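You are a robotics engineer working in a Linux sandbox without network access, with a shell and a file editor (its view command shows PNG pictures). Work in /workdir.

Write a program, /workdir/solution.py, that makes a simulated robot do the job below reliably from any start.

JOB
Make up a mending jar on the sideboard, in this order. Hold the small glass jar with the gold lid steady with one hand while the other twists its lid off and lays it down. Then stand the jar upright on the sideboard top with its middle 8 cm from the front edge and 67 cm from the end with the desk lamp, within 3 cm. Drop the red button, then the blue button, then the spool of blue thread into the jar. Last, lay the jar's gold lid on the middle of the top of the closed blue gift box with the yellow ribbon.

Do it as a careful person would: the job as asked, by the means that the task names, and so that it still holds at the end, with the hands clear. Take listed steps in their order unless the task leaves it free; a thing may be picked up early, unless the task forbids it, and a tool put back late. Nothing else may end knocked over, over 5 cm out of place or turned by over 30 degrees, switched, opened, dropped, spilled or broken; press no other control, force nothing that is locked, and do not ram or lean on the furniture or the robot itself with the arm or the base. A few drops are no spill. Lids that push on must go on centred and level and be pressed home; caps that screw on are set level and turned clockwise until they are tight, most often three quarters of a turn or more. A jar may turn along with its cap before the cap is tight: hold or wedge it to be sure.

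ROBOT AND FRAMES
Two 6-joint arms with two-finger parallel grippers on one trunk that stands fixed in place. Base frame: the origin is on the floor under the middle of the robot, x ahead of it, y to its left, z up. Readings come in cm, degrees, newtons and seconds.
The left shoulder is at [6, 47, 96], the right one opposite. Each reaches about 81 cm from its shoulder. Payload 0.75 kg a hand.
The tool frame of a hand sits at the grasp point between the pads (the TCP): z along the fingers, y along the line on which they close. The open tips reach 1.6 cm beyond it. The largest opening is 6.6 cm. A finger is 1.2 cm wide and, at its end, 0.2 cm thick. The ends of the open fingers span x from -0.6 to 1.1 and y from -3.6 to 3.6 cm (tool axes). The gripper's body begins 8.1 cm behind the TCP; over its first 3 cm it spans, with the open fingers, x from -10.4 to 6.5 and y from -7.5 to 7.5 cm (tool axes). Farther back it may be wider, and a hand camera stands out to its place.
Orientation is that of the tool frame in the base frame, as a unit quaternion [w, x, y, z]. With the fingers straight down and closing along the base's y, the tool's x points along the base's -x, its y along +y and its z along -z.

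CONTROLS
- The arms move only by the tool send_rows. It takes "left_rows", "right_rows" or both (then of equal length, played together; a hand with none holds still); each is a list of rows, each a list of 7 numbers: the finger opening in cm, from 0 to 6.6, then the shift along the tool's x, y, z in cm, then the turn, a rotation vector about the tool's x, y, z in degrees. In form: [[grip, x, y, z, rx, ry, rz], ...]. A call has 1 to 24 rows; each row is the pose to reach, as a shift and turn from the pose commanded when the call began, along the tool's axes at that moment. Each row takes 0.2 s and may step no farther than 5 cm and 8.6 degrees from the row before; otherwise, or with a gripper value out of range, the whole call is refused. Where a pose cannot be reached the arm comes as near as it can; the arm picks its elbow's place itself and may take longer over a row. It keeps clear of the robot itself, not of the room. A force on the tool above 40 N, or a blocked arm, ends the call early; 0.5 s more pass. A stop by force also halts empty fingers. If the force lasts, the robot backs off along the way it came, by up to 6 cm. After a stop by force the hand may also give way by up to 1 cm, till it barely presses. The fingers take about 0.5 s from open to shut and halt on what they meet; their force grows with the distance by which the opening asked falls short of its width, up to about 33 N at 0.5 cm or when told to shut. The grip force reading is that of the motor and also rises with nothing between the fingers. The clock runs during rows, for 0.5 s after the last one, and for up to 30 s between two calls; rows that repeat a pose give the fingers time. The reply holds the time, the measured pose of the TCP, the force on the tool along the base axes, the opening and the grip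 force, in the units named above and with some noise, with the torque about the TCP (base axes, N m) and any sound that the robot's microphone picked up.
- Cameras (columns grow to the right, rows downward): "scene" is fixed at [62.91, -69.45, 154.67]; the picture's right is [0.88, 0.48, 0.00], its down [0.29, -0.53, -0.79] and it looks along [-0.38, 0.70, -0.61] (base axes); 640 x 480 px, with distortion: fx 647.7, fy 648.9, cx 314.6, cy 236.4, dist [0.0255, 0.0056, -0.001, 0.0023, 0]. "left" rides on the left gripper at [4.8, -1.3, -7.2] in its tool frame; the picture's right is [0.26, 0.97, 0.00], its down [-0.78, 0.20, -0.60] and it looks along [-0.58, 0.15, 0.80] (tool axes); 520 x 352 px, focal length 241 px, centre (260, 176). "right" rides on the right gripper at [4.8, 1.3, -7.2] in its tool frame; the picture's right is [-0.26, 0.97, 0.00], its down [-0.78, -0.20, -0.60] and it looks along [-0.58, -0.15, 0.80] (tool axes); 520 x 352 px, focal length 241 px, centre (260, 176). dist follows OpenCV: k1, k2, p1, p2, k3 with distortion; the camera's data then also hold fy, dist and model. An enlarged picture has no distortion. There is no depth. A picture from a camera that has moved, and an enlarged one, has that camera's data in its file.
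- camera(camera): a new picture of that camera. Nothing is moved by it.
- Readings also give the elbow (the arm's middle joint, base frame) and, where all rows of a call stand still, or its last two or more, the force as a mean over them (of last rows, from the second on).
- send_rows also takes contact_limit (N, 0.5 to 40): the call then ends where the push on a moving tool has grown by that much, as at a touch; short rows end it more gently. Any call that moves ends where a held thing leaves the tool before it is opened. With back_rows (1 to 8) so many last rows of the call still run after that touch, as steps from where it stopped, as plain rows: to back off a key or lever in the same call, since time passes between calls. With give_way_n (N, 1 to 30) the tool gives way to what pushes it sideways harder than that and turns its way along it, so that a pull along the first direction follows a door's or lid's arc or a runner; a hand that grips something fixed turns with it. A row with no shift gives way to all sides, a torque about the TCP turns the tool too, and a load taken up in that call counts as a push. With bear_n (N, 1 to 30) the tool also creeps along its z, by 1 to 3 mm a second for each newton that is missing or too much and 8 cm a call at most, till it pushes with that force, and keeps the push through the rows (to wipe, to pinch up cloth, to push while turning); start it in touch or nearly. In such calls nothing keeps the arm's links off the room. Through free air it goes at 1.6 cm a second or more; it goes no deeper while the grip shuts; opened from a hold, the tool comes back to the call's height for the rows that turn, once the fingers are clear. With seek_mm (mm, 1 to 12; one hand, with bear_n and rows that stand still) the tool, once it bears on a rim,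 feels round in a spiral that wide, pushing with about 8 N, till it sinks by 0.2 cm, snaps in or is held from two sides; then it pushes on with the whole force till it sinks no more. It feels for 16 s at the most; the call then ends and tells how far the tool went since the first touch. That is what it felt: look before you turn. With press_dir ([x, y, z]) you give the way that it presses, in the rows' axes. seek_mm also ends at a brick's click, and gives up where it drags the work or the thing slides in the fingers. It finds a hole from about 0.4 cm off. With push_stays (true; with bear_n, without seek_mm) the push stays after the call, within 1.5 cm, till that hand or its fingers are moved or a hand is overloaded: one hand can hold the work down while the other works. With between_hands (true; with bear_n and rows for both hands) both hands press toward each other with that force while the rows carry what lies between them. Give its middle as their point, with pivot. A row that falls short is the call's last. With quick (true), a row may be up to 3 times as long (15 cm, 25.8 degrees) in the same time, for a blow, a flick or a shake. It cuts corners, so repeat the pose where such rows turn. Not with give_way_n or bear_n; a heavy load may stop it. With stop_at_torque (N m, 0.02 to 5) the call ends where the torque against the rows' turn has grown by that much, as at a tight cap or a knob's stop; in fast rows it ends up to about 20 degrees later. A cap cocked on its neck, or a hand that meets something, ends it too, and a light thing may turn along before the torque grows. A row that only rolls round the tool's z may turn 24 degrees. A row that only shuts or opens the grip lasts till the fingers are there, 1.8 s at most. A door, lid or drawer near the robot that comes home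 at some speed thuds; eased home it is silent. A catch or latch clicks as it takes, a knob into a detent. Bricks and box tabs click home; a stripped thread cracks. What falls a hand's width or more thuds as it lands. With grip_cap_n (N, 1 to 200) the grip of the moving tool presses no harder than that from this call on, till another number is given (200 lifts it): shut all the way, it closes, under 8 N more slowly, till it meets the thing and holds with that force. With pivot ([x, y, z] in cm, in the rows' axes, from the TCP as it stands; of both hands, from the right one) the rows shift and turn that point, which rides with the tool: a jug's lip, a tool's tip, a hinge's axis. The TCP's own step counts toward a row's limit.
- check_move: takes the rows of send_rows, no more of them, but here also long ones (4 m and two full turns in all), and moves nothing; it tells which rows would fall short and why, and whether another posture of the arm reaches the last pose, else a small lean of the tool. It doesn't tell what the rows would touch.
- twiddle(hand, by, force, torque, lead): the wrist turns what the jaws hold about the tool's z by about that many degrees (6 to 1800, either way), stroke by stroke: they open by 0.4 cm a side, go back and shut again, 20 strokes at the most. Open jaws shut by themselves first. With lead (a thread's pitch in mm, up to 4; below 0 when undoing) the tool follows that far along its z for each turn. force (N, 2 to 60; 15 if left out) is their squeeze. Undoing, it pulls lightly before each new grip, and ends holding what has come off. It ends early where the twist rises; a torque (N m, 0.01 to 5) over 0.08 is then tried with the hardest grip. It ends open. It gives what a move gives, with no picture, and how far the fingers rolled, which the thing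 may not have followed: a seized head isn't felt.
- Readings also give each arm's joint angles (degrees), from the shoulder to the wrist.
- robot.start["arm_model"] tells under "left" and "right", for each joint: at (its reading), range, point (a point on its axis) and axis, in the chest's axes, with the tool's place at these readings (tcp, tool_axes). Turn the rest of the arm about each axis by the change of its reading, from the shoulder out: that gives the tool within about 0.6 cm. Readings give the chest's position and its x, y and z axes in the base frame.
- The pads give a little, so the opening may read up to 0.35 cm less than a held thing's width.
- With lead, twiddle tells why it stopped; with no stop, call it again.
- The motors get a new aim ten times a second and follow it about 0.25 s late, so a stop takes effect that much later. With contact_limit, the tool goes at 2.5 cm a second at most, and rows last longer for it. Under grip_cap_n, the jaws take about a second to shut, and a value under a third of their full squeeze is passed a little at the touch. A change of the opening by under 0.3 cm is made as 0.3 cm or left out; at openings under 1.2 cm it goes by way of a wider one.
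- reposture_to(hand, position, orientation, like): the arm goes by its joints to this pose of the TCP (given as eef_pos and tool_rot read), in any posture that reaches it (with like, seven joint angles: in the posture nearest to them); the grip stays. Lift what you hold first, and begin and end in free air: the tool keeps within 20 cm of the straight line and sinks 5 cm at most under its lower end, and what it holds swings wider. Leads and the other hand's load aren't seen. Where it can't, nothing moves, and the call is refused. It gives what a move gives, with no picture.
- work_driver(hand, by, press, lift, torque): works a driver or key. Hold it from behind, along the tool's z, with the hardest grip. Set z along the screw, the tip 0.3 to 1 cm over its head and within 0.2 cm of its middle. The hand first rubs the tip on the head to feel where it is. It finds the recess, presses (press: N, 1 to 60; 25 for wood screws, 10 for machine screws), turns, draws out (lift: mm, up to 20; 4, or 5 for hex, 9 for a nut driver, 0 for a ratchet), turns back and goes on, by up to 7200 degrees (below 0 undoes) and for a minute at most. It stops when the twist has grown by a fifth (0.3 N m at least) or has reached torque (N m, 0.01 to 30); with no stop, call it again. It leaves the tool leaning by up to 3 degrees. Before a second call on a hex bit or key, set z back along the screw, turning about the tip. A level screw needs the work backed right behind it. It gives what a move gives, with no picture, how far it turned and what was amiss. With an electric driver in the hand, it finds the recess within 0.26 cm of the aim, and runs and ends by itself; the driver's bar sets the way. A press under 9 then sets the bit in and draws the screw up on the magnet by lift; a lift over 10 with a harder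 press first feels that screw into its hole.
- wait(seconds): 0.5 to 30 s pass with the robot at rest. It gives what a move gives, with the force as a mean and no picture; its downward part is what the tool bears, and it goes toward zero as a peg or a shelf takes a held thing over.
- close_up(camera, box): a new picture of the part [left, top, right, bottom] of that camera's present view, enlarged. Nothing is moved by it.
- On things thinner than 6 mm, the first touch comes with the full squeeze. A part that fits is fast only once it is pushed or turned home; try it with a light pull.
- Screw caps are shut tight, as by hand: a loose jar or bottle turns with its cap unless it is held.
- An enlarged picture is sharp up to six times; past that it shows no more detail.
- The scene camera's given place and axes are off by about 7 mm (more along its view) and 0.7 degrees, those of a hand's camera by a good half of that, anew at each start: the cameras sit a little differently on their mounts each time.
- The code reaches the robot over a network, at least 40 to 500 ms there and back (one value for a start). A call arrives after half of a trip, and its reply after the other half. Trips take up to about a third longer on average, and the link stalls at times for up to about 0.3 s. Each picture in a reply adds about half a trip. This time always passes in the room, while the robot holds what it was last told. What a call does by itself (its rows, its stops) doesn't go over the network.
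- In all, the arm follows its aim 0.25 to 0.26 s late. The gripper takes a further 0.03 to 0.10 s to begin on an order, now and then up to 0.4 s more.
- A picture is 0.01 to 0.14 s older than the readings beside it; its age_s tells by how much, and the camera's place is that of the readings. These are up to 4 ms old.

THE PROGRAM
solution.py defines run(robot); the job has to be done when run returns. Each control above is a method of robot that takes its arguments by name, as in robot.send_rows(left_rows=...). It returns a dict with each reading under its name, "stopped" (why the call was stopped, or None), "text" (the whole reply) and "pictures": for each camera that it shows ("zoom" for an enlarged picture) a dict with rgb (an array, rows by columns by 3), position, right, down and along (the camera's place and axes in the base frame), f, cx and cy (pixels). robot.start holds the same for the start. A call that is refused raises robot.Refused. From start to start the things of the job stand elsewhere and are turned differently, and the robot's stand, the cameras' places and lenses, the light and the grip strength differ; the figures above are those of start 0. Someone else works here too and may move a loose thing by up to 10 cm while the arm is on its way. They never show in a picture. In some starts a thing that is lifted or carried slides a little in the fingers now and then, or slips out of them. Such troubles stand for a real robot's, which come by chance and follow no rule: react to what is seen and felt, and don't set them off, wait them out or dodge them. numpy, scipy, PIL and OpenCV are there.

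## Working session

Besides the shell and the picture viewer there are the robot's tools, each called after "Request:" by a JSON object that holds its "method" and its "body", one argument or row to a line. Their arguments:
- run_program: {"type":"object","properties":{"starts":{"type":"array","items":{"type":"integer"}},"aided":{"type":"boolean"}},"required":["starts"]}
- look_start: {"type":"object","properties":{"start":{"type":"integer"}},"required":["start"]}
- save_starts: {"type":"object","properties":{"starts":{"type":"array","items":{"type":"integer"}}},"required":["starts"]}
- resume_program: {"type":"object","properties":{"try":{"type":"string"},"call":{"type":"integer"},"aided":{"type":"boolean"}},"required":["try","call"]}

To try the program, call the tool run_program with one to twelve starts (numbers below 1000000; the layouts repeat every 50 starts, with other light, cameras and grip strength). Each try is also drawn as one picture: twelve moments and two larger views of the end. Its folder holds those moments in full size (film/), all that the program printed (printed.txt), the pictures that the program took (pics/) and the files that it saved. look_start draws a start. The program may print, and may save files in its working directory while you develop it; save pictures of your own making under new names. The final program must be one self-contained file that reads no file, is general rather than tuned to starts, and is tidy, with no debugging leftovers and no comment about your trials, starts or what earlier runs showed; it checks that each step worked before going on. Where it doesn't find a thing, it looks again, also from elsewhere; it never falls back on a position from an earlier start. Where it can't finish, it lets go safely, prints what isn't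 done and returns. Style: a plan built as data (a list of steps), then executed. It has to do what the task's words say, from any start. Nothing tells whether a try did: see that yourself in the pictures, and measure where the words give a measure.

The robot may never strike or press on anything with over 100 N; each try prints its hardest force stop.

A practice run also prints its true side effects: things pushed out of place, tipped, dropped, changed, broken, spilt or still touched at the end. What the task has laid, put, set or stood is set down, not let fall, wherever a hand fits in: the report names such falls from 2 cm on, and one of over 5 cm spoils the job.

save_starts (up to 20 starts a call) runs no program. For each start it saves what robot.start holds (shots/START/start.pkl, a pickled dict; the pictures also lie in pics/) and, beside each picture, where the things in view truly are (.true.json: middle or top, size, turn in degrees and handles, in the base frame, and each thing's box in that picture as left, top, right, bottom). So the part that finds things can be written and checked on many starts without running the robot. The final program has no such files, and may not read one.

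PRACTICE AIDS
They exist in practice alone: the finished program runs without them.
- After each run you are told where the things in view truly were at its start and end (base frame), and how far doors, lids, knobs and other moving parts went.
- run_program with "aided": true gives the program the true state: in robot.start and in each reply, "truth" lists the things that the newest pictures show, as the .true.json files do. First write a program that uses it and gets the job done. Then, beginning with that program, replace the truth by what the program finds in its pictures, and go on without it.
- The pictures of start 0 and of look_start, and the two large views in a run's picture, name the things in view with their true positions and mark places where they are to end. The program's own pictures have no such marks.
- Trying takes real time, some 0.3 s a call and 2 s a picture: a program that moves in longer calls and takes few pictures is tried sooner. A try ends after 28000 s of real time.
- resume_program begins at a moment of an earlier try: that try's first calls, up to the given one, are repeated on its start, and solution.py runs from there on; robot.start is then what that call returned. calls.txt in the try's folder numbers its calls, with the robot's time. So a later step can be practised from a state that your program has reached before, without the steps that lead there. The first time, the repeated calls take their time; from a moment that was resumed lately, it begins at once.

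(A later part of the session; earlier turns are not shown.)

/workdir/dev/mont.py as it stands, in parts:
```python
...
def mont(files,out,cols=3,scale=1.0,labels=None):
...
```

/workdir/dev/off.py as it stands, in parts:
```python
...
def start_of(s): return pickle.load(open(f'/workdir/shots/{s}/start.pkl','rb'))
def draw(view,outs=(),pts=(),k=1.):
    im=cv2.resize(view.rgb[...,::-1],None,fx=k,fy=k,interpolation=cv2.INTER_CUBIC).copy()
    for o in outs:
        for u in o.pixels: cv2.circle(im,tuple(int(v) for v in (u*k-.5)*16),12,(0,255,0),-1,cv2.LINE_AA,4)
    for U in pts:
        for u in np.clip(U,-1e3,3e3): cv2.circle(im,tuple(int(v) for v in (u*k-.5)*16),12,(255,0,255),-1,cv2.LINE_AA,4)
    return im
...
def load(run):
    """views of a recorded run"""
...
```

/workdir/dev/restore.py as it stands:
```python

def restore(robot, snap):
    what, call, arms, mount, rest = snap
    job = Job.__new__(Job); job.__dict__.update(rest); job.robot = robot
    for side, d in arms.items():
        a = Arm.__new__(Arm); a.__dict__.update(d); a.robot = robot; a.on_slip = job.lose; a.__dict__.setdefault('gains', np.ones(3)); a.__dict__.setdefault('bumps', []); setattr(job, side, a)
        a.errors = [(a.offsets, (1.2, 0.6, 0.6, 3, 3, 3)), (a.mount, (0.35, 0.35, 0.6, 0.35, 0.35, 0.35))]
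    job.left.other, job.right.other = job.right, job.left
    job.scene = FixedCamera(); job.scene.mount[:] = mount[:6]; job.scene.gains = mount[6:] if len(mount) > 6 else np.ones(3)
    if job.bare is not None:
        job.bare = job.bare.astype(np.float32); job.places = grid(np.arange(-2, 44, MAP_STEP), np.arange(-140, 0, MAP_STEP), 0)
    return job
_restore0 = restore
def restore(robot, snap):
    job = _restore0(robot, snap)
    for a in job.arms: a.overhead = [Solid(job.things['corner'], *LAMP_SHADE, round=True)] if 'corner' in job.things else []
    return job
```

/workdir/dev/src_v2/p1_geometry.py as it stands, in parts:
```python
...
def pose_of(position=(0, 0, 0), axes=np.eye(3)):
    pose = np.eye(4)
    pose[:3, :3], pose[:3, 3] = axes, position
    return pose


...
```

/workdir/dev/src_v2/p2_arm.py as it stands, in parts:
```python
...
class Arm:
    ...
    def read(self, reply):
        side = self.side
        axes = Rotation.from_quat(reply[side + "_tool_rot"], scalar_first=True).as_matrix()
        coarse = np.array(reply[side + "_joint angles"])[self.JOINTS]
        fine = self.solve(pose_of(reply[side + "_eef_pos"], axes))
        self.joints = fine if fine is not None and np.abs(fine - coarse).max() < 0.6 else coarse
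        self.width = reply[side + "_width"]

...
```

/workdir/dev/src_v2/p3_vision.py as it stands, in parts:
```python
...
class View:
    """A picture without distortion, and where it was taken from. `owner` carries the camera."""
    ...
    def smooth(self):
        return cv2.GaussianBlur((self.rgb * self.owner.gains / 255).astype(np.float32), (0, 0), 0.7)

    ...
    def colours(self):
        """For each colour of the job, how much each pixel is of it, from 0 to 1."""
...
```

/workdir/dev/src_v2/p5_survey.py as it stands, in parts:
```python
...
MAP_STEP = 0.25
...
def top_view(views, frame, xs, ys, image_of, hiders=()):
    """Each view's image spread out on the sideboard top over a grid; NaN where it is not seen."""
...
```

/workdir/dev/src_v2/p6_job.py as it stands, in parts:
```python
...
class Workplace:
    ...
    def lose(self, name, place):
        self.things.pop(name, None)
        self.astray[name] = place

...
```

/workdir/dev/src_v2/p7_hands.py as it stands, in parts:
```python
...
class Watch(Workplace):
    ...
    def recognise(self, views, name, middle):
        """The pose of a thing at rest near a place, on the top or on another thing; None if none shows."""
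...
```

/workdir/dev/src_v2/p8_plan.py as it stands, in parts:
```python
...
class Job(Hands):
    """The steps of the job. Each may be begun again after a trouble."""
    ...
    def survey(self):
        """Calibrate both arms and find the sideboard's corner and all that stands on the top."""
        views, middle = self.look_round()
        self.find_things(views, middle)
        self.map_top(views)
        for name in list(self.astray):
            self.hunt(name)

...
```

View /workdir/runs/066_start709/film.png

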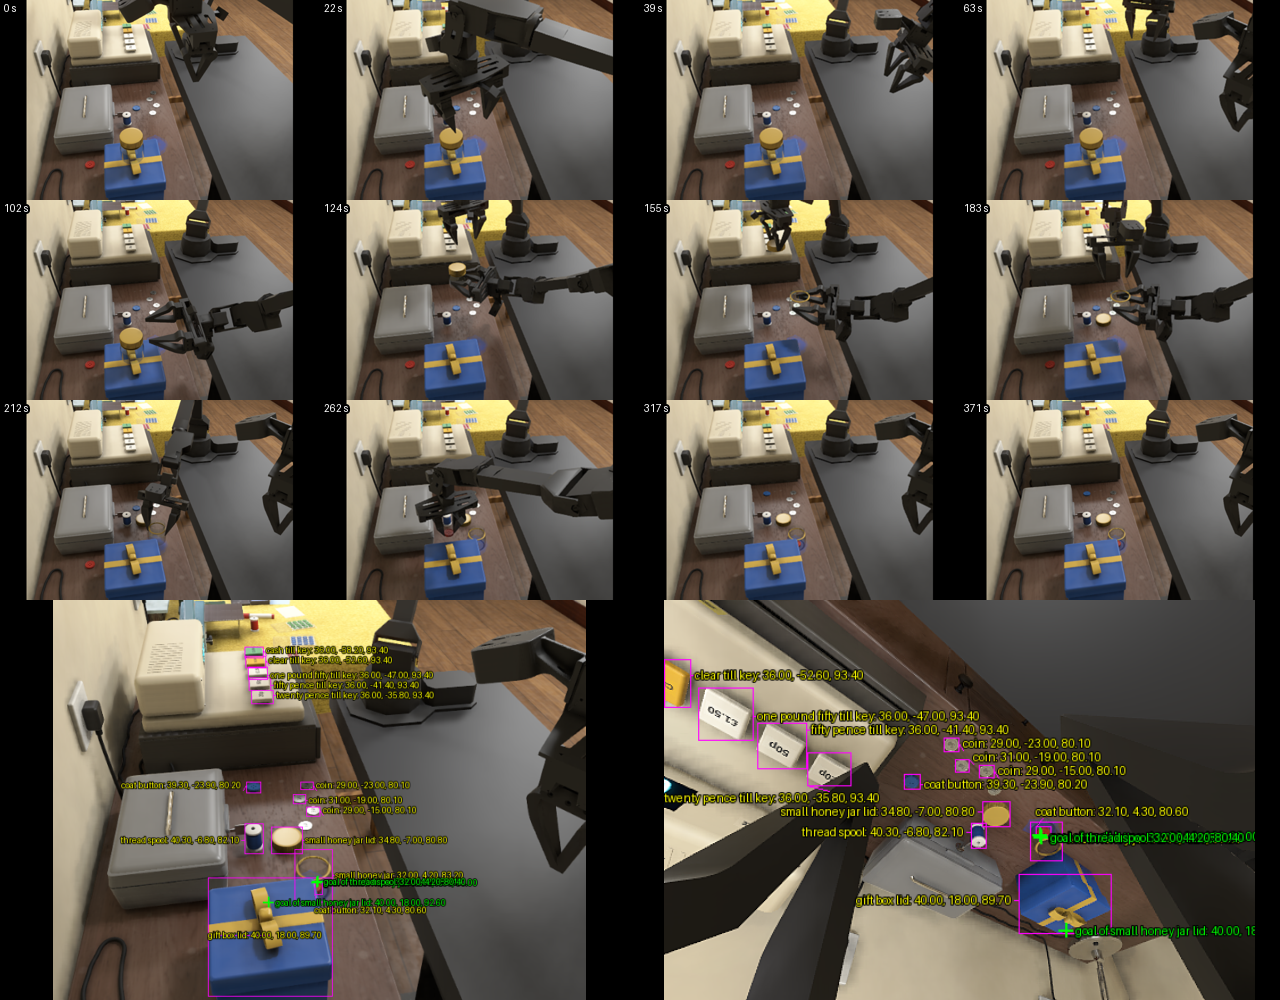

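View /workdir/runs/066_start714/film.png

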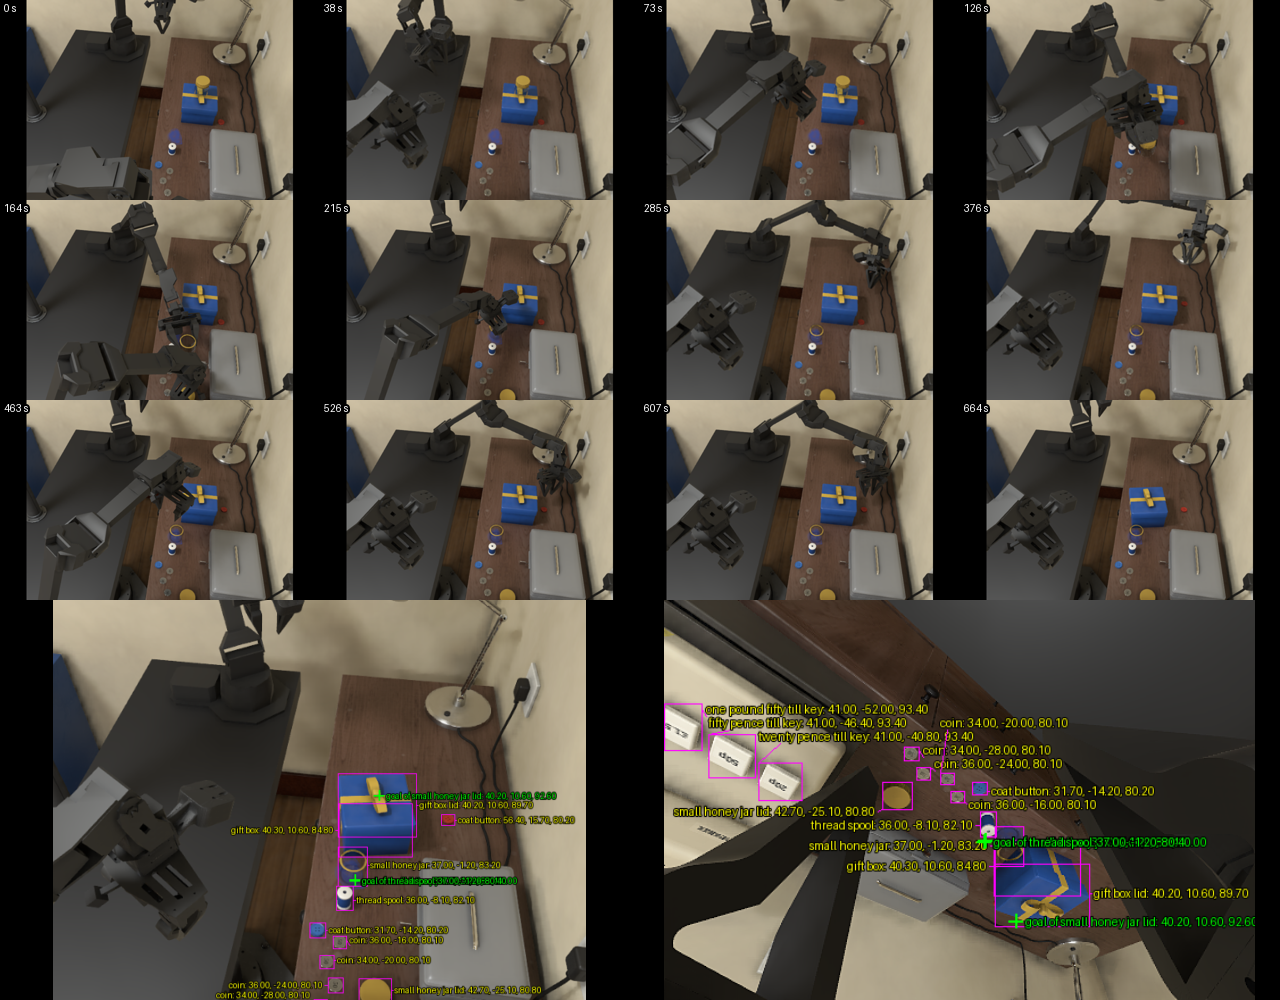

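```bash
cd /workdir; cp solution.py dev/final_v2.py; ls runs/066_start709 runs/066_start709/pics | head -80; tail -40 runs/066_start709/calls.txt | cut -c1-200; cat dev/hook.py
```

```text
runs/066_start709:
calls.txt
film
film.png
pics
printed.txt
solution.py

runs/066_start709/pics:
000_left.json
000_left.png
000_right.json
000_right.png
000_scene.json
000_scene.png
006_scene.json
006_scene.png
010_left.json
010_left.png
016_left.json
016_left.png
021_left.json
021_left.png
025_left.json
025_left.png
029_left.json
029_left.png
033_left.json
033_left.png
038_right.json
038_right.png
042_right.json
042_right.png
045_right.json
045_right.png
049_right.json
049_right.png
053_right.json
053_right.png
060_left.json
060_left.png
061_scene.json
061_scene.png
064_left.json
064_left.png
071_left.json
071_left.png
077_left.json
077_left.png
083_right.json
083_right.png
084_scene.json
084_scene.png
087_right.json
087_right.png
098_right.json
098_right.png
105_right.json
105_right.png
106_scene.json
106_scene.png
117_right.json
117_right.png
120_right.json
120_right.png
125_right.json
125_right.png
126_scene.json
126_scene.png
129_right.json
129_right.png
139_right.json
139_right.png
144_right.json
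144_right.png
145_scene.json
145_scene.png
154_right.json
154_right.png
158_right.json
157 266.1 s camera
158 267.3 s send_rows
159 268.2 s send_rows
160 269.0 s send_rows
161 270.3 s send_rows
162 271.5 s send_rows
163 273.0 s send_rows
164 274.1 s wait
165 274.3 s camera
166 281.1 s send_rows
167 285.5 s send_rows
168 286.6 s send_rows
169 287.7 s wait
170 287.9 s camera
171 288.8 s send_rows
172 293.3 s send_rows
173 297.2 s send_rows
174 298.3 s wait
175 298.5 s camera
176 301.6 s send_rows
177 302.7 s wait
178 302.9 s camera
179 308.4 s send_rows
180 310.0 s send_rows
181 311.2 s wait
182 311.3 s camera
183 316.8 s send_rows
184 317.0 s camera
185 320.1 s send_rows
186 321.2 s wait
187 321.5 s camera
188 324.0 s send_rows
189 325.1 s wait
190 325.2 s camera
191 330.8 s send_rows
192 332.0 s send_rows
193 333.2 s wait
194 333.4 s camera
195 335.7 s camera
196 370.8 s send_rows


# ---- DEV ONLY
import pickle as _pickle, time as _time, traceback as _tb
np.set_printoptions(precision=2, suppress=True, linewidth=200)
class _Rec:
    def __init__(s, robot):
        s._r = robot; s.start = robot.start; s.Refused = robot.Refused; s.log = []; s.truth = {}
        s._note(robot.start)
    def _note(s, r):
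        for t in r.get('truth') or []:
            s.truth.setdefault(t['name'], []).append(t)
    def __getattr__(s, name):
        f = getattr(s._r, name)
        def g(**kw):
            r = f(**kw); s.log.append((name, kw, r)); s._note(r)
            if r.get('stopped'): D('STOP', len(s.log), name, r['stopped'])
            return r
        return g
_LINES = []
def D(*a):
    _LINES.append(' '.join(str(x) for x in a))
_run = run
def run(robot):
    rec = _Rec(robot); t = _time.process_time()
    globals()['REC'] = rec
    try:
        _run(rec)
    except Exception:
        D(_tb.format_exc()); print(_tb.format_exc()[-200:])
    finally:
        D('cpu', round(_time.process_time() - t), 'calls', len(rec.log))
        open('dbg.txt', 'w').write('\n'.join(_LINES) + '\n')
        _pickle.dump((robot.start, rec.log), open('rec.pkl', 'wb')); _pickle.dump(_SNAPS, open('snaps.pkl', 'wb'))
def TRUTH(name):
    key = {'red button': 'coat button', 'blue button': 'coat button', 'spool': 'thread spool', 'lid': 'small honey jar lid', 'jar': 'small honey jar', 'closed jar': 'small honey jar', 'gift box': 'gift box'}[name]
    for _, _, r in REC.log[::-1]:
        if r.get('pictures'):
            return [(t['centre'][:2], t['foot_top_z'][0], t['tilt']) for t in r.get('truth') or [] if t['name'] == key]

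_SNAPS = []
def SNAP(job, what):
    import copy
    arms = {a.side: {k: v for k, v in a.__dict__.items() if k not in ('robot', 'other', 'errors', 'on_slip', 'overhead')} for a in (job.left, job.right)}
    rest = {k: v for k, v in job.__dict__.items() if k not in ('robot', 'left', 'right', 'scene', 'places')}
    if rest['bare'] is not None: rest['bare'] = rest['bare'].astype(np.float16)
    _SNAPS.append(copy.deepcopy((what, len(REC.log) + globals().get('CALL0', 0), arms, np.r_[job.scene.mount, job.scene.gains], rest)))
    return _SNAPS[-1][1]
```

Request:
{"method": "save_starts", "body": {
  "starts": [709,714]
}}

```text
shots/709: start.pkl, pics/000_scene.true.json, pics/000_right.true.json, pics/000_left.true.json
shots/714: start.pkl, pics/000_scene.true.json, pics/000_right.true.json, pics/000_left.true.json
```

```bash
cd /workdir; cat dev/off.py dev/replay.py dev/u31.py; cat runs/066_start709/pics/170_*.json | head -40; ls runs/066_start709/pics | grep png | tail -14; ls runs/066_start714/pics | grep png | tail -50 | tr '\n' ' '; nproc
```

```text
# offline harness
import sys,pickle,glob,json,os,time
sys.path.insert(0,'/workdir/dev'); from mont import mont; from truth import *
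for f in sorted(glob.glob('/workdir/src/p*.py')): exec(compile(open(f).read(),f,'exec'))
np.set_printoptions(precision=2,suppress=True,linewidth=200)
class Fake:
    def __init__(s,st): s.start=st
def start_of(s): return pickle.load(open(f'/workdir/shots/{s}/start.pkl','rb'))
def draw(view,outs=(),pts=(),k=1.):
    im=cv2.resize(view.rgb[...,::-1],None,fx=k,fy=k,interpolation=cv2.INTER_CUBIC).copy()
    for o in outs:
        for u in o.pixels: cv2.circle(im,tuple(int(v) for v in (u*k-.5)*16),12,(0,255,0),-1,cv2.LINE_AA,4)
    for U in pts:
        for u in np.clip(U,-1e3,3e3): cv2.circle(im,tuple(int(v) for v in (u*k-.5)*16),12,(255,0,255),-1,cv2.LINE_AA,4)
    return im
def D(*a): print(*a)
def load(run):
    """views of a recorded run"""
    st,log=pickle.load(open(f'/workdir/runs/{run}/rec.pkl','rb'));rb=Fake(st)
    own={'left':Arm(rb,'left',None),'right':Arm(rb,'right',None),'scene':FixedCamera()}
    views=[View(st['pictures'][c],own[c]) for c in own]
    for v in views: v.call=0;v.truth=st.get('truth')
    for i,(n,kw,r) in enumerate(log):
        if 'left_eef_pos' in r: own['left'].read(r);own['right'].read(r)
        for k,p in (r.get('pictures') or {}).items():
            v=View(p,own[kw['camera']]);v.call=i+1;v.truth=r.get('truth');views.append(v)
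    return own,views,log
def TRUTH(n): return ''

def SNAP(*a): return ''
exec(open('/workdir/dev/restore.py').read())
def job_at(run,call=None):
    snaps=pickle.load(open(f'/workdir/runs/{run}/snaps.pkl','rb'))
    return restore(None,snaps[-1] if call is None else [s for s in snaps if s[1]==call][0])
def views_of(run):
    """job (last snapshot) and all views of a run, calibrated; view.call = call number"""
    job=job_at(run);st,log=pickle.load(open(f'/workdir/runs/{run}/rec.pkl','rb'));own={'left':job.left,'right':job.right,'scene':job.scene};views=[]
    for i,(n,kw,r) in enumerate(log):
        if 'left_eef_pos' in r: job.left.read(r);job.right.read(r)
        for k,p in (r.get('pictures') or {}).items():
            v=View(p,own[kw['camera']]);v.call=i+1;v.truth=r.get('truth');views.append(v)
    return job,views
# replay the survey of a recorded run offline: job = resurvey(run)
class Replay:
    class Refused(Exception): pass
    def __init__(s,run):
        s.start,s.log=pickle.load(open(f'/workdir/runs/{run}/rec.pkl','rb'));s.k=0
    def camera(s,camera):
        while s.log[s.k][0]!='camera': s.k+=1
        s.k+=1
        for a in s.job.arms: a.read(s.log[s.k-2][2] if 'left_eef_pos' in s.log[s.k-2][2] else s.log[s.k-3][2])
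        return s.log[s.k-1][2]
def resurvey(run):
    rb=Replay(run);job=rb.job=Job(rb);job.travel=lambda *a:None
    for a in job.arms: a.move=a.rest=lambda *a:None
    job.survey();return job
# mock of the red button's step + push back for places behind the gift box, slack spent: u31.py cases
import sys;A=sys.argv[1:];sys.argv=sys.argv[:1]
exec(open('/workdir/dev/mc.py').read())
ATTEMPTS=7;base={}
for J,r in eval(A[0]):
    if J not in base:
        job=make(np.array(J,float),[np.array(r),np.array((-14.3,-13.4)),np.array((-1,-22.))])
        with contextlib.redirect_stdout(io.StringIO()): execute(job,PLAN[2:6])
        base[J]=job
    job=deepcopy(base[J]);job.notes=[];job.things['red button']=pose_of((*np.add(J,r),80));t=time.time();out=io.StringIO();job.slack=0
    with contextlib.redirect_stdout(out): execute(job,[PLAN[6],PLAN[9]])
    print('FAIL' if 'Not done' in out.getvalue() else 'ok',J,r,*job.notes,f'H{job.left.least:.1f} {time.time()-t:.0f}s',job.where('gift box')[:2,3],*dict.fromkeys(l[32:] for l in out.getvalue().split('\n') if l.startswith(('drop','push'))),flush=True)
{"position": [48.63, 13.85, 90.31], "right": [0.8317, 0.5548, 0.0233], "down": [0.391, -0.615, 0.6848], "along": [0.3942, -0.5603, -0.7284], "f": 240.9, "cx": 260.0, "cy": 176.0, "age_s": 0.037}166_scene.png
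170_left.png
177_left.png
183_left.png
191_left.png
197_right.png
203_left.png
206_left.png
210_left.png
213_scene.png
216_right.png
219_right.png
223_right.png
224_scene.png
125_right.png 126_scene.png 129_right.png 140_right.png 143_right.png 144_scene.png 157_right.png 160_right.png 168_left.png 169_scene.png 174_left.png 191_left.png 194_left.png 199_left.png 200_scene.png 203_left.png 218_left.png 221_left.png 227_left.png 228_scene.png 232_left.png 248_left.png 251_left.png 259_left.png 260_scene.png 263_left.png 275_left.png 282_right.png 285_right.png 289_right.png 292_scene.png 295_left.png 298_left.png 304_right.png 305_scene.png 312_left.png 313_scene.png 317_left.png 321_left.png 322_scene.png 326_left.png 335_left.png 336_scene.png 339_left.png 346_left.png 347_scene.png 350_left.png 354_left.png 355_scene.png 358_left.png 2
```

```bash
cd /workdir; sed -n '150,330p' runs/066_start714/calls.txt | awk '{printf "%s:%s:%s  ", $1,$2,substr($4,1,4)} END{print ""}'; cat dev/mc.py; cat dev/mont.py
```

```text
150:264.8:send  151:266.0:send  152:266.9:send  153:268.3:send  154:270.3:send  155:272.2:send  156:274.2:send  157:275.5:send  158:276.5:send  159:277.8:send  160:279.1:send  161:280.4:send  162:281.5:wait  163:281.7:came  164:283.3:send  165:284.4:wait  166:284.6:came  167:297.3:send  168:298.1:send  169:299.3:wait  170:299.5:came  171:299.8:came  172:301.6:send  173:302.7:wait  174:302.9:came  175:304.3:send  176:305.1:send  177:306.4:send  178:307.5:send  179:308.4:send  180:309.6:send  181:311.7:send  182:313.6:send  183:314.6:send  184:315.7:send  185:317.0:send  186:318.3:send  187:319.4:wait  188:319.6:came  189:321.2:send  190:322.4:wait  191:322.5:came  192:333.3:send  193:334.6:send  194:335.5:send  195:336.6:wait  196:336.8:came  197:337.1:came  198:338.7:send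  199:339.5:send  200:340.7:wait  201:340.9:came  202:342.2:send  203:343.1:send  204:344.4:send  205:345.5:send  206:346.5:send  207:347.8:send  208:349.7:send  209:351.6:send  210:353.4:send  211:354.5:send  212:355.6:send  213:356.9:send  214:358.1:send  215:359.3:wait  216:359.5:came  217:361.5:send  218:362.6:wait  219:362.8:came  220:370.9:send  221:376.3:send  222:381.8:send  223:382.9:send  224:383.8:send  225:384.9:wait  226:385.1:came  227:385.4:came  228:387.0:send  229:388.2:wait  230:388.3:came  231:389.7:send  232:390.6:send  233:391.9:send  234:392.9:send  235:393.8:send  236:395.1:send  237:396.4:send  238:397.6:send  239:399.1:send  240:400.9:send  241:402.1:wait  242:402.3:came  243:403.3:send  244:408.8:send  245:409.8:send  246:414.3:send  247:415.5:wait  248:415.6:came  249:419.2:send  250:420.3:wait  251:420.5:came  252:426.2:send  253:427.7:send  254:428.8:wait  255:429.0:came  256:434.7:send  257:434.9:came  258:439.6:send  259:440.8:wait  260:441.0:came  261:445.9:send  262:447.1:wait  263:447.3:came  264:452.8:send  265:454.3:send  266:458.8:send  267:460.0:wait  268:460.1:came  269:462.6:came  270:497.4:send  271:503.1:send  272:506.0:send  273:507.4:send  274:508.5:wait  275:508.7:came  276:509.0:came  277:510.7:send  278:511.6:send  279:512.7:wait  280:512.9:came  281:519.6:send  282:523.9:send  283:525.1:wait  284:525.2:came  285:525.5:came  286:527.9:send  287:528.8:send  288:529.9:wait  289:530.1:came  290:531.7:send  291:533.0:send  292:534.2:send  293:535.6:send  294:546.6:send  295:551.3:send  296:552.5:wait  297:552.6:came  298:552.9:came  299:554.6:send  300:555.8:wait  301:556.0:came  302:591.5:send  303:597.0:send  304:602.5:send  305:605.1:send  306:606.3:wait  307:606.5:came  308:606.8:came  309:609.0:send  310:610.2:wait  311:610.4:came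  312:642.8:send  313:644.0:wait  314:644.2:came  315:644.5:came  316:647.4:send  317:648.5:wait  318:648.7:came  319:650.3:send  320:651.6:send  321:652.9:send  322:653.9:send  323:659.5:send  324:663.8:send  
# kinematic mock: python3 dev/mc.py first last  (random layouts)
exec(open('/workdir/dev/off.py').read())
import io,contextlib
from copy import deepcopy
LINES=[]
def D(*a): LINES.append((*a,round(time.process_time())))
BASE=job_at('024_start70',42);BJ=BASE.things['gift box'][:3,3].copy()
SEEN=[layout(s) for s in STARTS]
def send(s,aims):
    s.aim=aims[-1];s.joints=s.aim-s.trail*s.STICTION-s.offsets;s.ncalls+=1;s.least=min([s.least]+[s.headroom(a-s.trail*s.STICTION) for a in aims])
    if os.environ.get('LOWH') and (h:=min(s.headroom(a-s.trail*s.STICTION) for a in aims))<0.3:
        import traceback;print('LOWH',round(h,1),[f.name for f in traceback.extract_stack()][-8:-1],file=sys.stderr)
    if not s.holds: s.width=s.grip
def set_grip(s,o):
    s.grip=o;s.width=s.next_width if o==0 and s.next_width else o;s.next_width=0;return s.width
if os.environ.get('FULL'): Arm.wipe=lambda s,sh:s.move(shifted(s.pose,sh),.5)
Arm.send=send;Arm.set_grip=set_grip;Arm.touch_down=lambda s,t:s.settle(t);Arm.next_width=0;Arm.ncalls=0
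def share_in_sight(*a): return 1
class Mock(Job):
    def look(s,o): return None
    def observe(s,v,n): return s.where(n)
    def notice_moves(s,*v): return []
    def check_grasp(s,v): pass
    def shows_in_jar(s,v,n): return True
    def survey(s): pass
    def clings(s,v,n): return False
    def close_in(s,st,n):
        r=Job.close_in(s,st,n);st.arm.next_width=st.openings[-1] if len(st.openings)>1 else 5.1*(st.openings[0]>0);return r
    def try_lid(s): s.right.move(backed(s.right.pose,1.8))
    def pick(s,st,n): s.notes.append(f'{n[:4]}:{st.arm.side[0]}{st.room:.1f}' if st else n[:4]+':NONE');return Job.pick(s,st,n)
    def drag(s,n,st,sh): s.notes.append(f'DRAG:{st.arm.side[0]}{st.room:.1f}{np.round(sh[:2],1).tolist()}');return Job.drag(s,n,st,sh)
    def push_box(s,st,l): s.notes.append(f'PUSH:{st.arm.side[0]}{st.room:.1f}[{l:.1f}]');return Job.push_box(s,st,l)
    def spot(s,v,n): return s.where(n),1
    def refit(s,v,n,p): return p,1
def make(J,rel):
    job=deepcopy(BASE);job.__class__=Mock;job.notes=[]
    class RB: Refused=KeyboardInterrupt;log=[]
    job.robot=RB
    for a in job.arms:
        a.offsets[:]=0;a.aim=a.joints.copy();a.trail=np.zeros(6)
    J=np.r_[J[:2],80.]
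    job.things={'gift box':pose_of(J),'closed jar':pose_of(J+BOW_H*UP),'corner':pose_of(J+(-16.1,52.7,0)),'cash box':pose_of(J+(13.1,-26,0)),'till':pose_of(J+(3,-65,0))}
    for a in job.arms: a.overhead=[Solid(job.things['corner'],*LAMP_SHADE,round=True)];a.least=9
    for n,p in zip(SMALL_THINGS,rel): job.things[n]=pose_of(J+(*p[:2],0))
    P=carry(job.things['corner'],job.places)-J;b=np.ones(P.shape[:2],np.float32)
    for c in ((-9,-29),(-11,-33),(-9,-37),(-11,-41)): b[norm(P[...,:2]-c)<1.3]=0
    b[(P[...,0]>17)|(P[...,0]<-16)]=0;job.bare=b
    return job
def draw_layout(seed):
    g=np.random.default_rng(seed)
    while True:
        L=SEEN[g.integers(len(SEEN))];J=L['J'];rel=[]
        for k,n in enumerate(('red','blue','spool')):
            M=SEEN[g.integers(len(SEEN))];p=(M[n]-M['J'])[:2]
            if p[0]>5: J=M['J']
            rel.append(p+g.normal(size=2)*1.5)
        box=lambda p,lo,hi:norm(np.maximum(np.maximum(np.array(lo)-p,p-hi),0))
        if all(norm(rel[i]-rel[j])>5 for i in range(3) for j in range(i)) and all(box(p,(-7,-7),(7,7))>2.5 and box(p,(4.8,-38),(21,-13.7))>2.9+(k==2) and (k<2 or box(p,(1,-26),(5,-26))>1.8) and norm(p-(-8,-14))>4.6 and p[0]>-15 and min(norm(p-c) for c in ((-9,-29),(-11,-33),(-9,-37)))>3 for k,p in enumerate(rel)): return J,rel
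def trial(J,rel,tag=''):
    job=make(J,rel);t=time.time();out=io.StringIO();LINES.clear()
    global ATTEMPTS;ATTEMPTS=int(os.environ.get('ATT',2))
    with contextlib.redirect_stdout(out): execute(job,PLAN[1:])
    msg=list(dict.fromkeys(l for l in out.getvalue().split('\n') if l and not l.startswith('Not done')))
    print(tag,'FAIL' if 'Not done' in out.getvalue() else 'ok',J[:2].astype(int),np.round(rel,1).tolist(),' '.join(job.notes),f'H{job.left.least:.1f} {time.time()-t:.0f}s',*msg,flush=True)
    return job
if __name__=='__main__' and len(sys.argv)>2:
    for seed in range(int(sys.argv[1]),int(sys.argv[2])): trial(*draw_layout(seed),seed)
import sys,cv2,numpy as np,glob
def mont(files,out,cols=3,scale=1.0,labels=None):
    ims=[]
    for i,f in enumerate(files):
        im=cv2.imread(f) if isinstance(f,str) else f.copy()
        if scale!=1: im=cv2.resize(im,None,fx=scale,fy=scale,interpolation=cv2.INTER_AREA if scale<1 else cv2.INTER_CUBIC)
        l=labels[i] if labels else (f[-32:] if isinstance(f,str) else '')
        cv2.putText(im,str(l),(3,14),cv2.FONT_HERSHEY_SIMPLEX,0.45,(0,255,255),1)
        ims.append(im)
    h=max(i.shape[0] for i in ims);w=max(i.shape[1] for i in ims)
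    rows=(len(ims)+cols-1)//cols
    M=np.zeros((rows*h,cols*w,3),np.uint8)
    for i,im in enumerate(ims):
        r,c=divmod(i,cols);M[r*h:r*h+im.shape[0],c*w:c*w+im.shape[1]]=im
    cv2.imwrite(out,M)
if __name__=='__main__':
    mont(sys.argv[4:],sys.argv[1],int(sys.argv[2]),float(sys.argv[3]))
```

```bash
cd /workdir; cat > dev/pics.py <<'E'
# offline views from a run's pics folder (final build, no rec.pkl)
exec(open('/workdir/dev/off.py').read())
def pic(f):
    d=json.load(open(f[:-4]+'.json'));d['rgb']=cv2.imread(f)[...,::-1].copy();return d
class PicBot:
    class Refused(Exception): pass
    def __init__(s,run):
        s.start=start_of(int(run.split('start')[1]));s.files=sorted(f for f in glob.glob(f'/workdir/runs/{run}/pics/*.png') if not os.path.basename(f).startswith('000'));s.k=0
    def camera(s,camera):
        f=s.files[s.k];s.k+=1;assert camera in f,(camera,f);return {'pictures':{camera:pic(f)}}
def resurvey(run):
    rb=PicBot(run);job=Job(rb);job.travel=lambda *a:None
    for a in job.arms: a.move=a.rest=lambda *a:None
    job.survey()
    for a in job.arms: del a.move,a.rest
    del job.travel
    return job
def view_at(job,run,n,width=6.59):
    f=glob.glob(f'/workdir/runs/{run}/pics/{n:03d}_*.png')[0];side=f[:-4].split('_')[-1];own=job.scene if side=='scene' else getattr(job,side)
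    if side!='scene': own.width=width
    return View(pic(f),own)
E
cat > dev/w1.py <<'E'
exec(open('/workdir/dev/pics.py').read())
run='066_start709';job=resurvey(run)
for n,p in job.things.items(): print(n,p[:3,3])
job.things.pop('closed jar');job.things.pop('red button');job.things['jar']=pose_of((32,4.2,80));job.things['lid']=pose_of((34.8,-7,80))
last=job.things['blue button'][:3,3];job.lose('blue button',last)
views=[view_at(job,run,n) for n in (213,203,206,210,216,219,223)]
ims=[draw(v) for v in [view_at(job,run,197)]+views];mont(ims,'dev/m.png',4,0.6)
for k in (4,7):
    p=job.recognise(views[:k],'blue button',last);print(k,p)
E
python3 dev/w1.py; ls runs/066_start709/pics | grep png | tr '\n' ' '
```

```text
gift box [40.42 17.63 80.  ] 8.2
closed jar [40.31 18.11 92.3 ] 10.6
red button [52.28  9.17 80.  ] 8.0
spool [40.46 -6.56 80.  ] 10.2
blue button [ 36.76 -14.09  80.  ] 8.2
calib [-1.16 -0.28  0.2   3.54 -0.66 -0.91] [-0.23 -0.37 -0.06 -0.33  0.27 -0.04] [-0.16 -0.11  0.38  0.08 -1.15  1.04] [-0.19  0.09  0.7  -0.01  0.14 -0.18]
cash box 0.7457177
till 0.4718527
{'gift box': (array([40.24, 17.81, 80.  ]), np.float64(0.0)), 'closed jar': (array([40.18, 17.77, 92.19]), np.float64(0.0)), 'red button': (array([52.3 ,  8.81, 80.  ]), np.float64(0.0)), 'spool': (array([40.49, -6.88, 80.  ]), np.float64(0.0)), 'blue button': (array([ 36.68, -14.45,  80.  ]), np.float64(0.0)), 'corner': (array([24.04, 70.71, 80.  ]), np.float64(0.0)), 'cash box': (array([53.35, -8.07, 80.  ]), np.float64(-0.2)), 'till': (array([ 40.04, -38.54,  80.  ]), np.float64(0.0))} 0.25735132033267016
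gift box [40.24 17.81 80.  ]
closed jar [40.18 17.77 92.19]
red button [52.3   8.81 80.  ]
spool [40.49 -6.88 80.  ]
blue button [ 36.68 -14.45  80.  ]
corner [24.04 70.71 80.  ]
cash box [53.35 -8.07 80.  ]
till [ 40.04 -38.54  80.  ]
  level blue button [ 39.45 -23.98  80.  ] [0. 0. 1.] [0.73 1.   1.   0.  ]
  leaning blue button [ 39.47 -24.02  79.98] [-0.06 -0.12  0.99] [1. 1. 1. 0.]
recognise blue button [ 39.45 -23.98  80.  ] [0. 0. 1.] [0.73 1.   1.   0.  ] 
4 [[  1.     0.     0.    39.45]
 [  0.     1.     0.   -23.98]
 [  0.     0.     1.    80.  ]
 [  0.     0.     0.     1.  ]]
  level blue button [ 39.44 -23.92  80.  ] [0. 0. 1.] [0.67 1.   1.   0.   1.   0.87 1.  ]
  leaning blue button [ 39.43 -23.89  80.1 ] [-0.1  -0.13  0.99] [1.   1.   1.   0.   1.   0.88 1.  ]
recognise blue button [ 39.43 -23.89  80.1 ] [-0.1  -0.13  0.99] [1.   1.   1.   0.   1.   0.88 1.  ] 
7 [[  0.99   0.03  -0.1   39.43]
 [ -0.04   0.99  -0.13 -23.89]
 [  0.09   0.14   0.99  80.1 ]
 [  0.     0.     0.     1.  ]]
000_left.png 000_right.png 000_scene.png 006_scene.png 010_left.png 016_left.png 021_left.png 025_left.png 029_left.png 033_left.png 038_right.png 042_right.png 045_right.png 049_right.png 053_right.png 060_left.png 061_scene.png 064_left.png 071_left.png 077_left.png 083_right.png 084_scene.png 087_right.png 098_right.png 105_right.png 106_scene.png 117_right.png 120_right.png 125_right.png 126_scene.png 129_right.png 139_right.png 144_right.png 145_scene.png 154_right.png 158_right.png 165_left.png 166_scene.png 170_left.png 177_left.png 183_left.png 191_left.png 197_right.png 203_left.png 206_left.png 210_left.png 213_scene.png 216_right.png 219_right.png 223_right.png 224_scene.png 
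```

```bash
cd /workdir; cat > dev/w2.py <<'E'
exec(open('/workdir/dev/pics.py').read())
def D(*a): pass
run=sys.argv[1];keep={}
_b=bare_map
def bare_map(views,corner,hiders):
    keep.update(views=views,corner=corner,hiders=hiders);r=_b(views,corner,hiders);keep['bare']=r[1].copy();return r
job=resurvey(run)
xs, ys = np.arange(-2, 44, MAP_STEP), np.arange(-140, 0, MAP_STEP)
L=top_view(keep['views'],keep['corner'],xs,ys,lambda v:v.colours['bare'],keep['hiders'])
rgb=[np.nanmedian(top_view(keep['views'][-5:],keep['corner'],xs,ys,lambda v:v.smooth[...,k].copy(),keep['hiders']),0) for k in (2,1,0)]
g=lambda a:cv2.cvtColor((np.nan_to_num(a)*255).astype(np.uint8),cv2.COLOR_GRAY2BGR)
mont([g(keep['bare']),g(np.isfinite(L).sum(0)/10),(np.nan_to_num(np.dstack(rgb))*255*1.5).clip(0,255).astype(np.uint8)],'dev/m.png',1,1.6,['bare','count','rgb'])
mont([draw(v) for v in keep['views'][-7:]+keep['views'][3:4]],'dev/m2.png',4,0.6)
E
python3 dev/w2.py 066_start709 2>&1 | grep -v Warn; python3 -c "
import cv2,numpy as np
a=cv2.imread('/workdir/dev/m.png');b=cv2.imread('/workdir/dev/m2.png');b=cv2.resize(b,(a.shape[1],b.shape[0]*a.shape[1]//b.shape[1]));cv2.imwrite('/workdir/dev/m.png',np.vstack([a,b]))"; ls dev/cache | head -100 | tr '\n' ' '; cat dev/u6.py dev/u7.py
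```

```text
  rgb=[np.nanmedian(top_view(keep['views'][-5:],keep['corner'],xs,ys,lambda v:v.smooth[...,k].copy(),keep['hiders']),0) for k in (2,1,0)]
100.pkl 101.pkl 102.pkl 103.pkl 104.pkl 105.pkl 106.pkl 107.pkl 108.pkl 109.pkl 110.pkl 111.pkl 112.pkl 113.pkl 114.pkl 115.pkl 116.pkl 117.pkl 119.pkl 14.pkl 150.pkl 151.pkl 153.pkl 155.pkl 157.pkl 159.pkl 162.pkl 163.pkl 164.pkl 166.pkl 170.pkl 171.pkl 172.pkl 173.pkl 174.pkl 175.pkl 177.pkl 178.pkl 200.pkl 202.pkl 209.pkl 213.pkl 214.pkl 221.pkl 223.pkl 227.pkl 228.pkl 54.pkl 56.pkl 60.pkl 61.pkl 62.pkl 65.pkl 66.pkl 67.pkl 69.pkl 70.pkl 71.pkl 74.pkl 75.pkl 78.pkl 79.pkl # offline re-survey of all cached starts: u6.py part nparts
__name__='x';exec(open('/workdir/dev/u3.py').read()); exec(open('/workdir/dev/replay.py').read())
cv2.setNumThreads(1)
LOG=[]
def D(*a): LOG.append(a)
def rs(s):
    rb=Replay.__new__(Replay);rb.start,rb.log,snap,run=pickle.load(open(f'/workdir/dev/cache/{s}.pkl','rb'));rb.k=0
    job=rb.job=Job(rb);job.travel=lambda *a:None
    for a in job.arms: a.move=a.rest=lambda *a:None
    del LOG[:]
    views,middle=job.look_round();job.find_things(views,middle);job.map_top(views);return job,views,snap
if len(sys.argv)>2:
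  out={}
  for s in ALL[int(sys.argv[1])::int(sys.argv[2])]:
    job,views,snap=rs(s);sc={a[0]:a[-1] for a in LOG if isinstance(a[0],str) and a[0]!='calib'};sc['clear']=LOG[-1][-1]
    out[s]=(sc,job.things,snap[4]['things'],job.bare.astype(np.float16),[o.gains for o in (job.left,job.right,job.scene)])
  pickle.dump(out,open(f'/tmp/rs{sys.argv[1]}.pkl','wb'))
import pickle,numpy as np,cv2
np.set_printoptions(precision=2,suppress=True,linewidth=200)
o={};[o.update(pickle.load(open(f'/tmp/rs{k}.pkl','rb'))) for k in(0,1)]
S=sorted(o)
for n in o[S[0]][0]:
    a=np.array([o[s][0].get(n,0) for s in S]);k=np.argsort(a)[:4];print(n,'median',np.median(a).round(2),'low',[(S[i],round(float(a[i]),2)) for i in k])
for n in('cash box','till','corner'):
    a=np.array([(o[s][1][n]-o[s][1]['gift box'])[:2,3] if n in o[s][1] else [np.nan]*2 for s in S]);m=np.nanmedian(a,0);d=np.nan_to_num(np.abs(a-m).max(1),nan=99);k=np.argsort(-d)[:4]
    print(n,m,'sd',np.nanstd(a,0),[(S[i],(a[i]-m).round(1).tolist()) for i in k])
for n in('gift box','closed jar','red button','blue button','spool'):
    d=np.array([np.abs((o[s][1][n]-o[s][2][n])[:3,3]).max() if n in o[s][1] else 99 for s in S]);k=np.argsort(-d)[:3];print(n,'change',[(S[i],round(float(d[i]),2)) for i in k])
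ims=[cv2.resize((o[s][3].astype(np.float32)[::-1,::-1]*255).astype(np.uint8),(280,92),interpolation=cv2.INTER_AREA) for s in S]
for im,s in zip(ims,S): cv2.putText(im,str(s),(50,80),0,.5,0,1)
ims+=[ims[0]*0]*(-len(ims)%5)
cv2.imwrite('/workdir/dev/m1.png',np.vstack([np.hstack(ims[i:i+5]) for i in range(0,len(ims),5)]))
```

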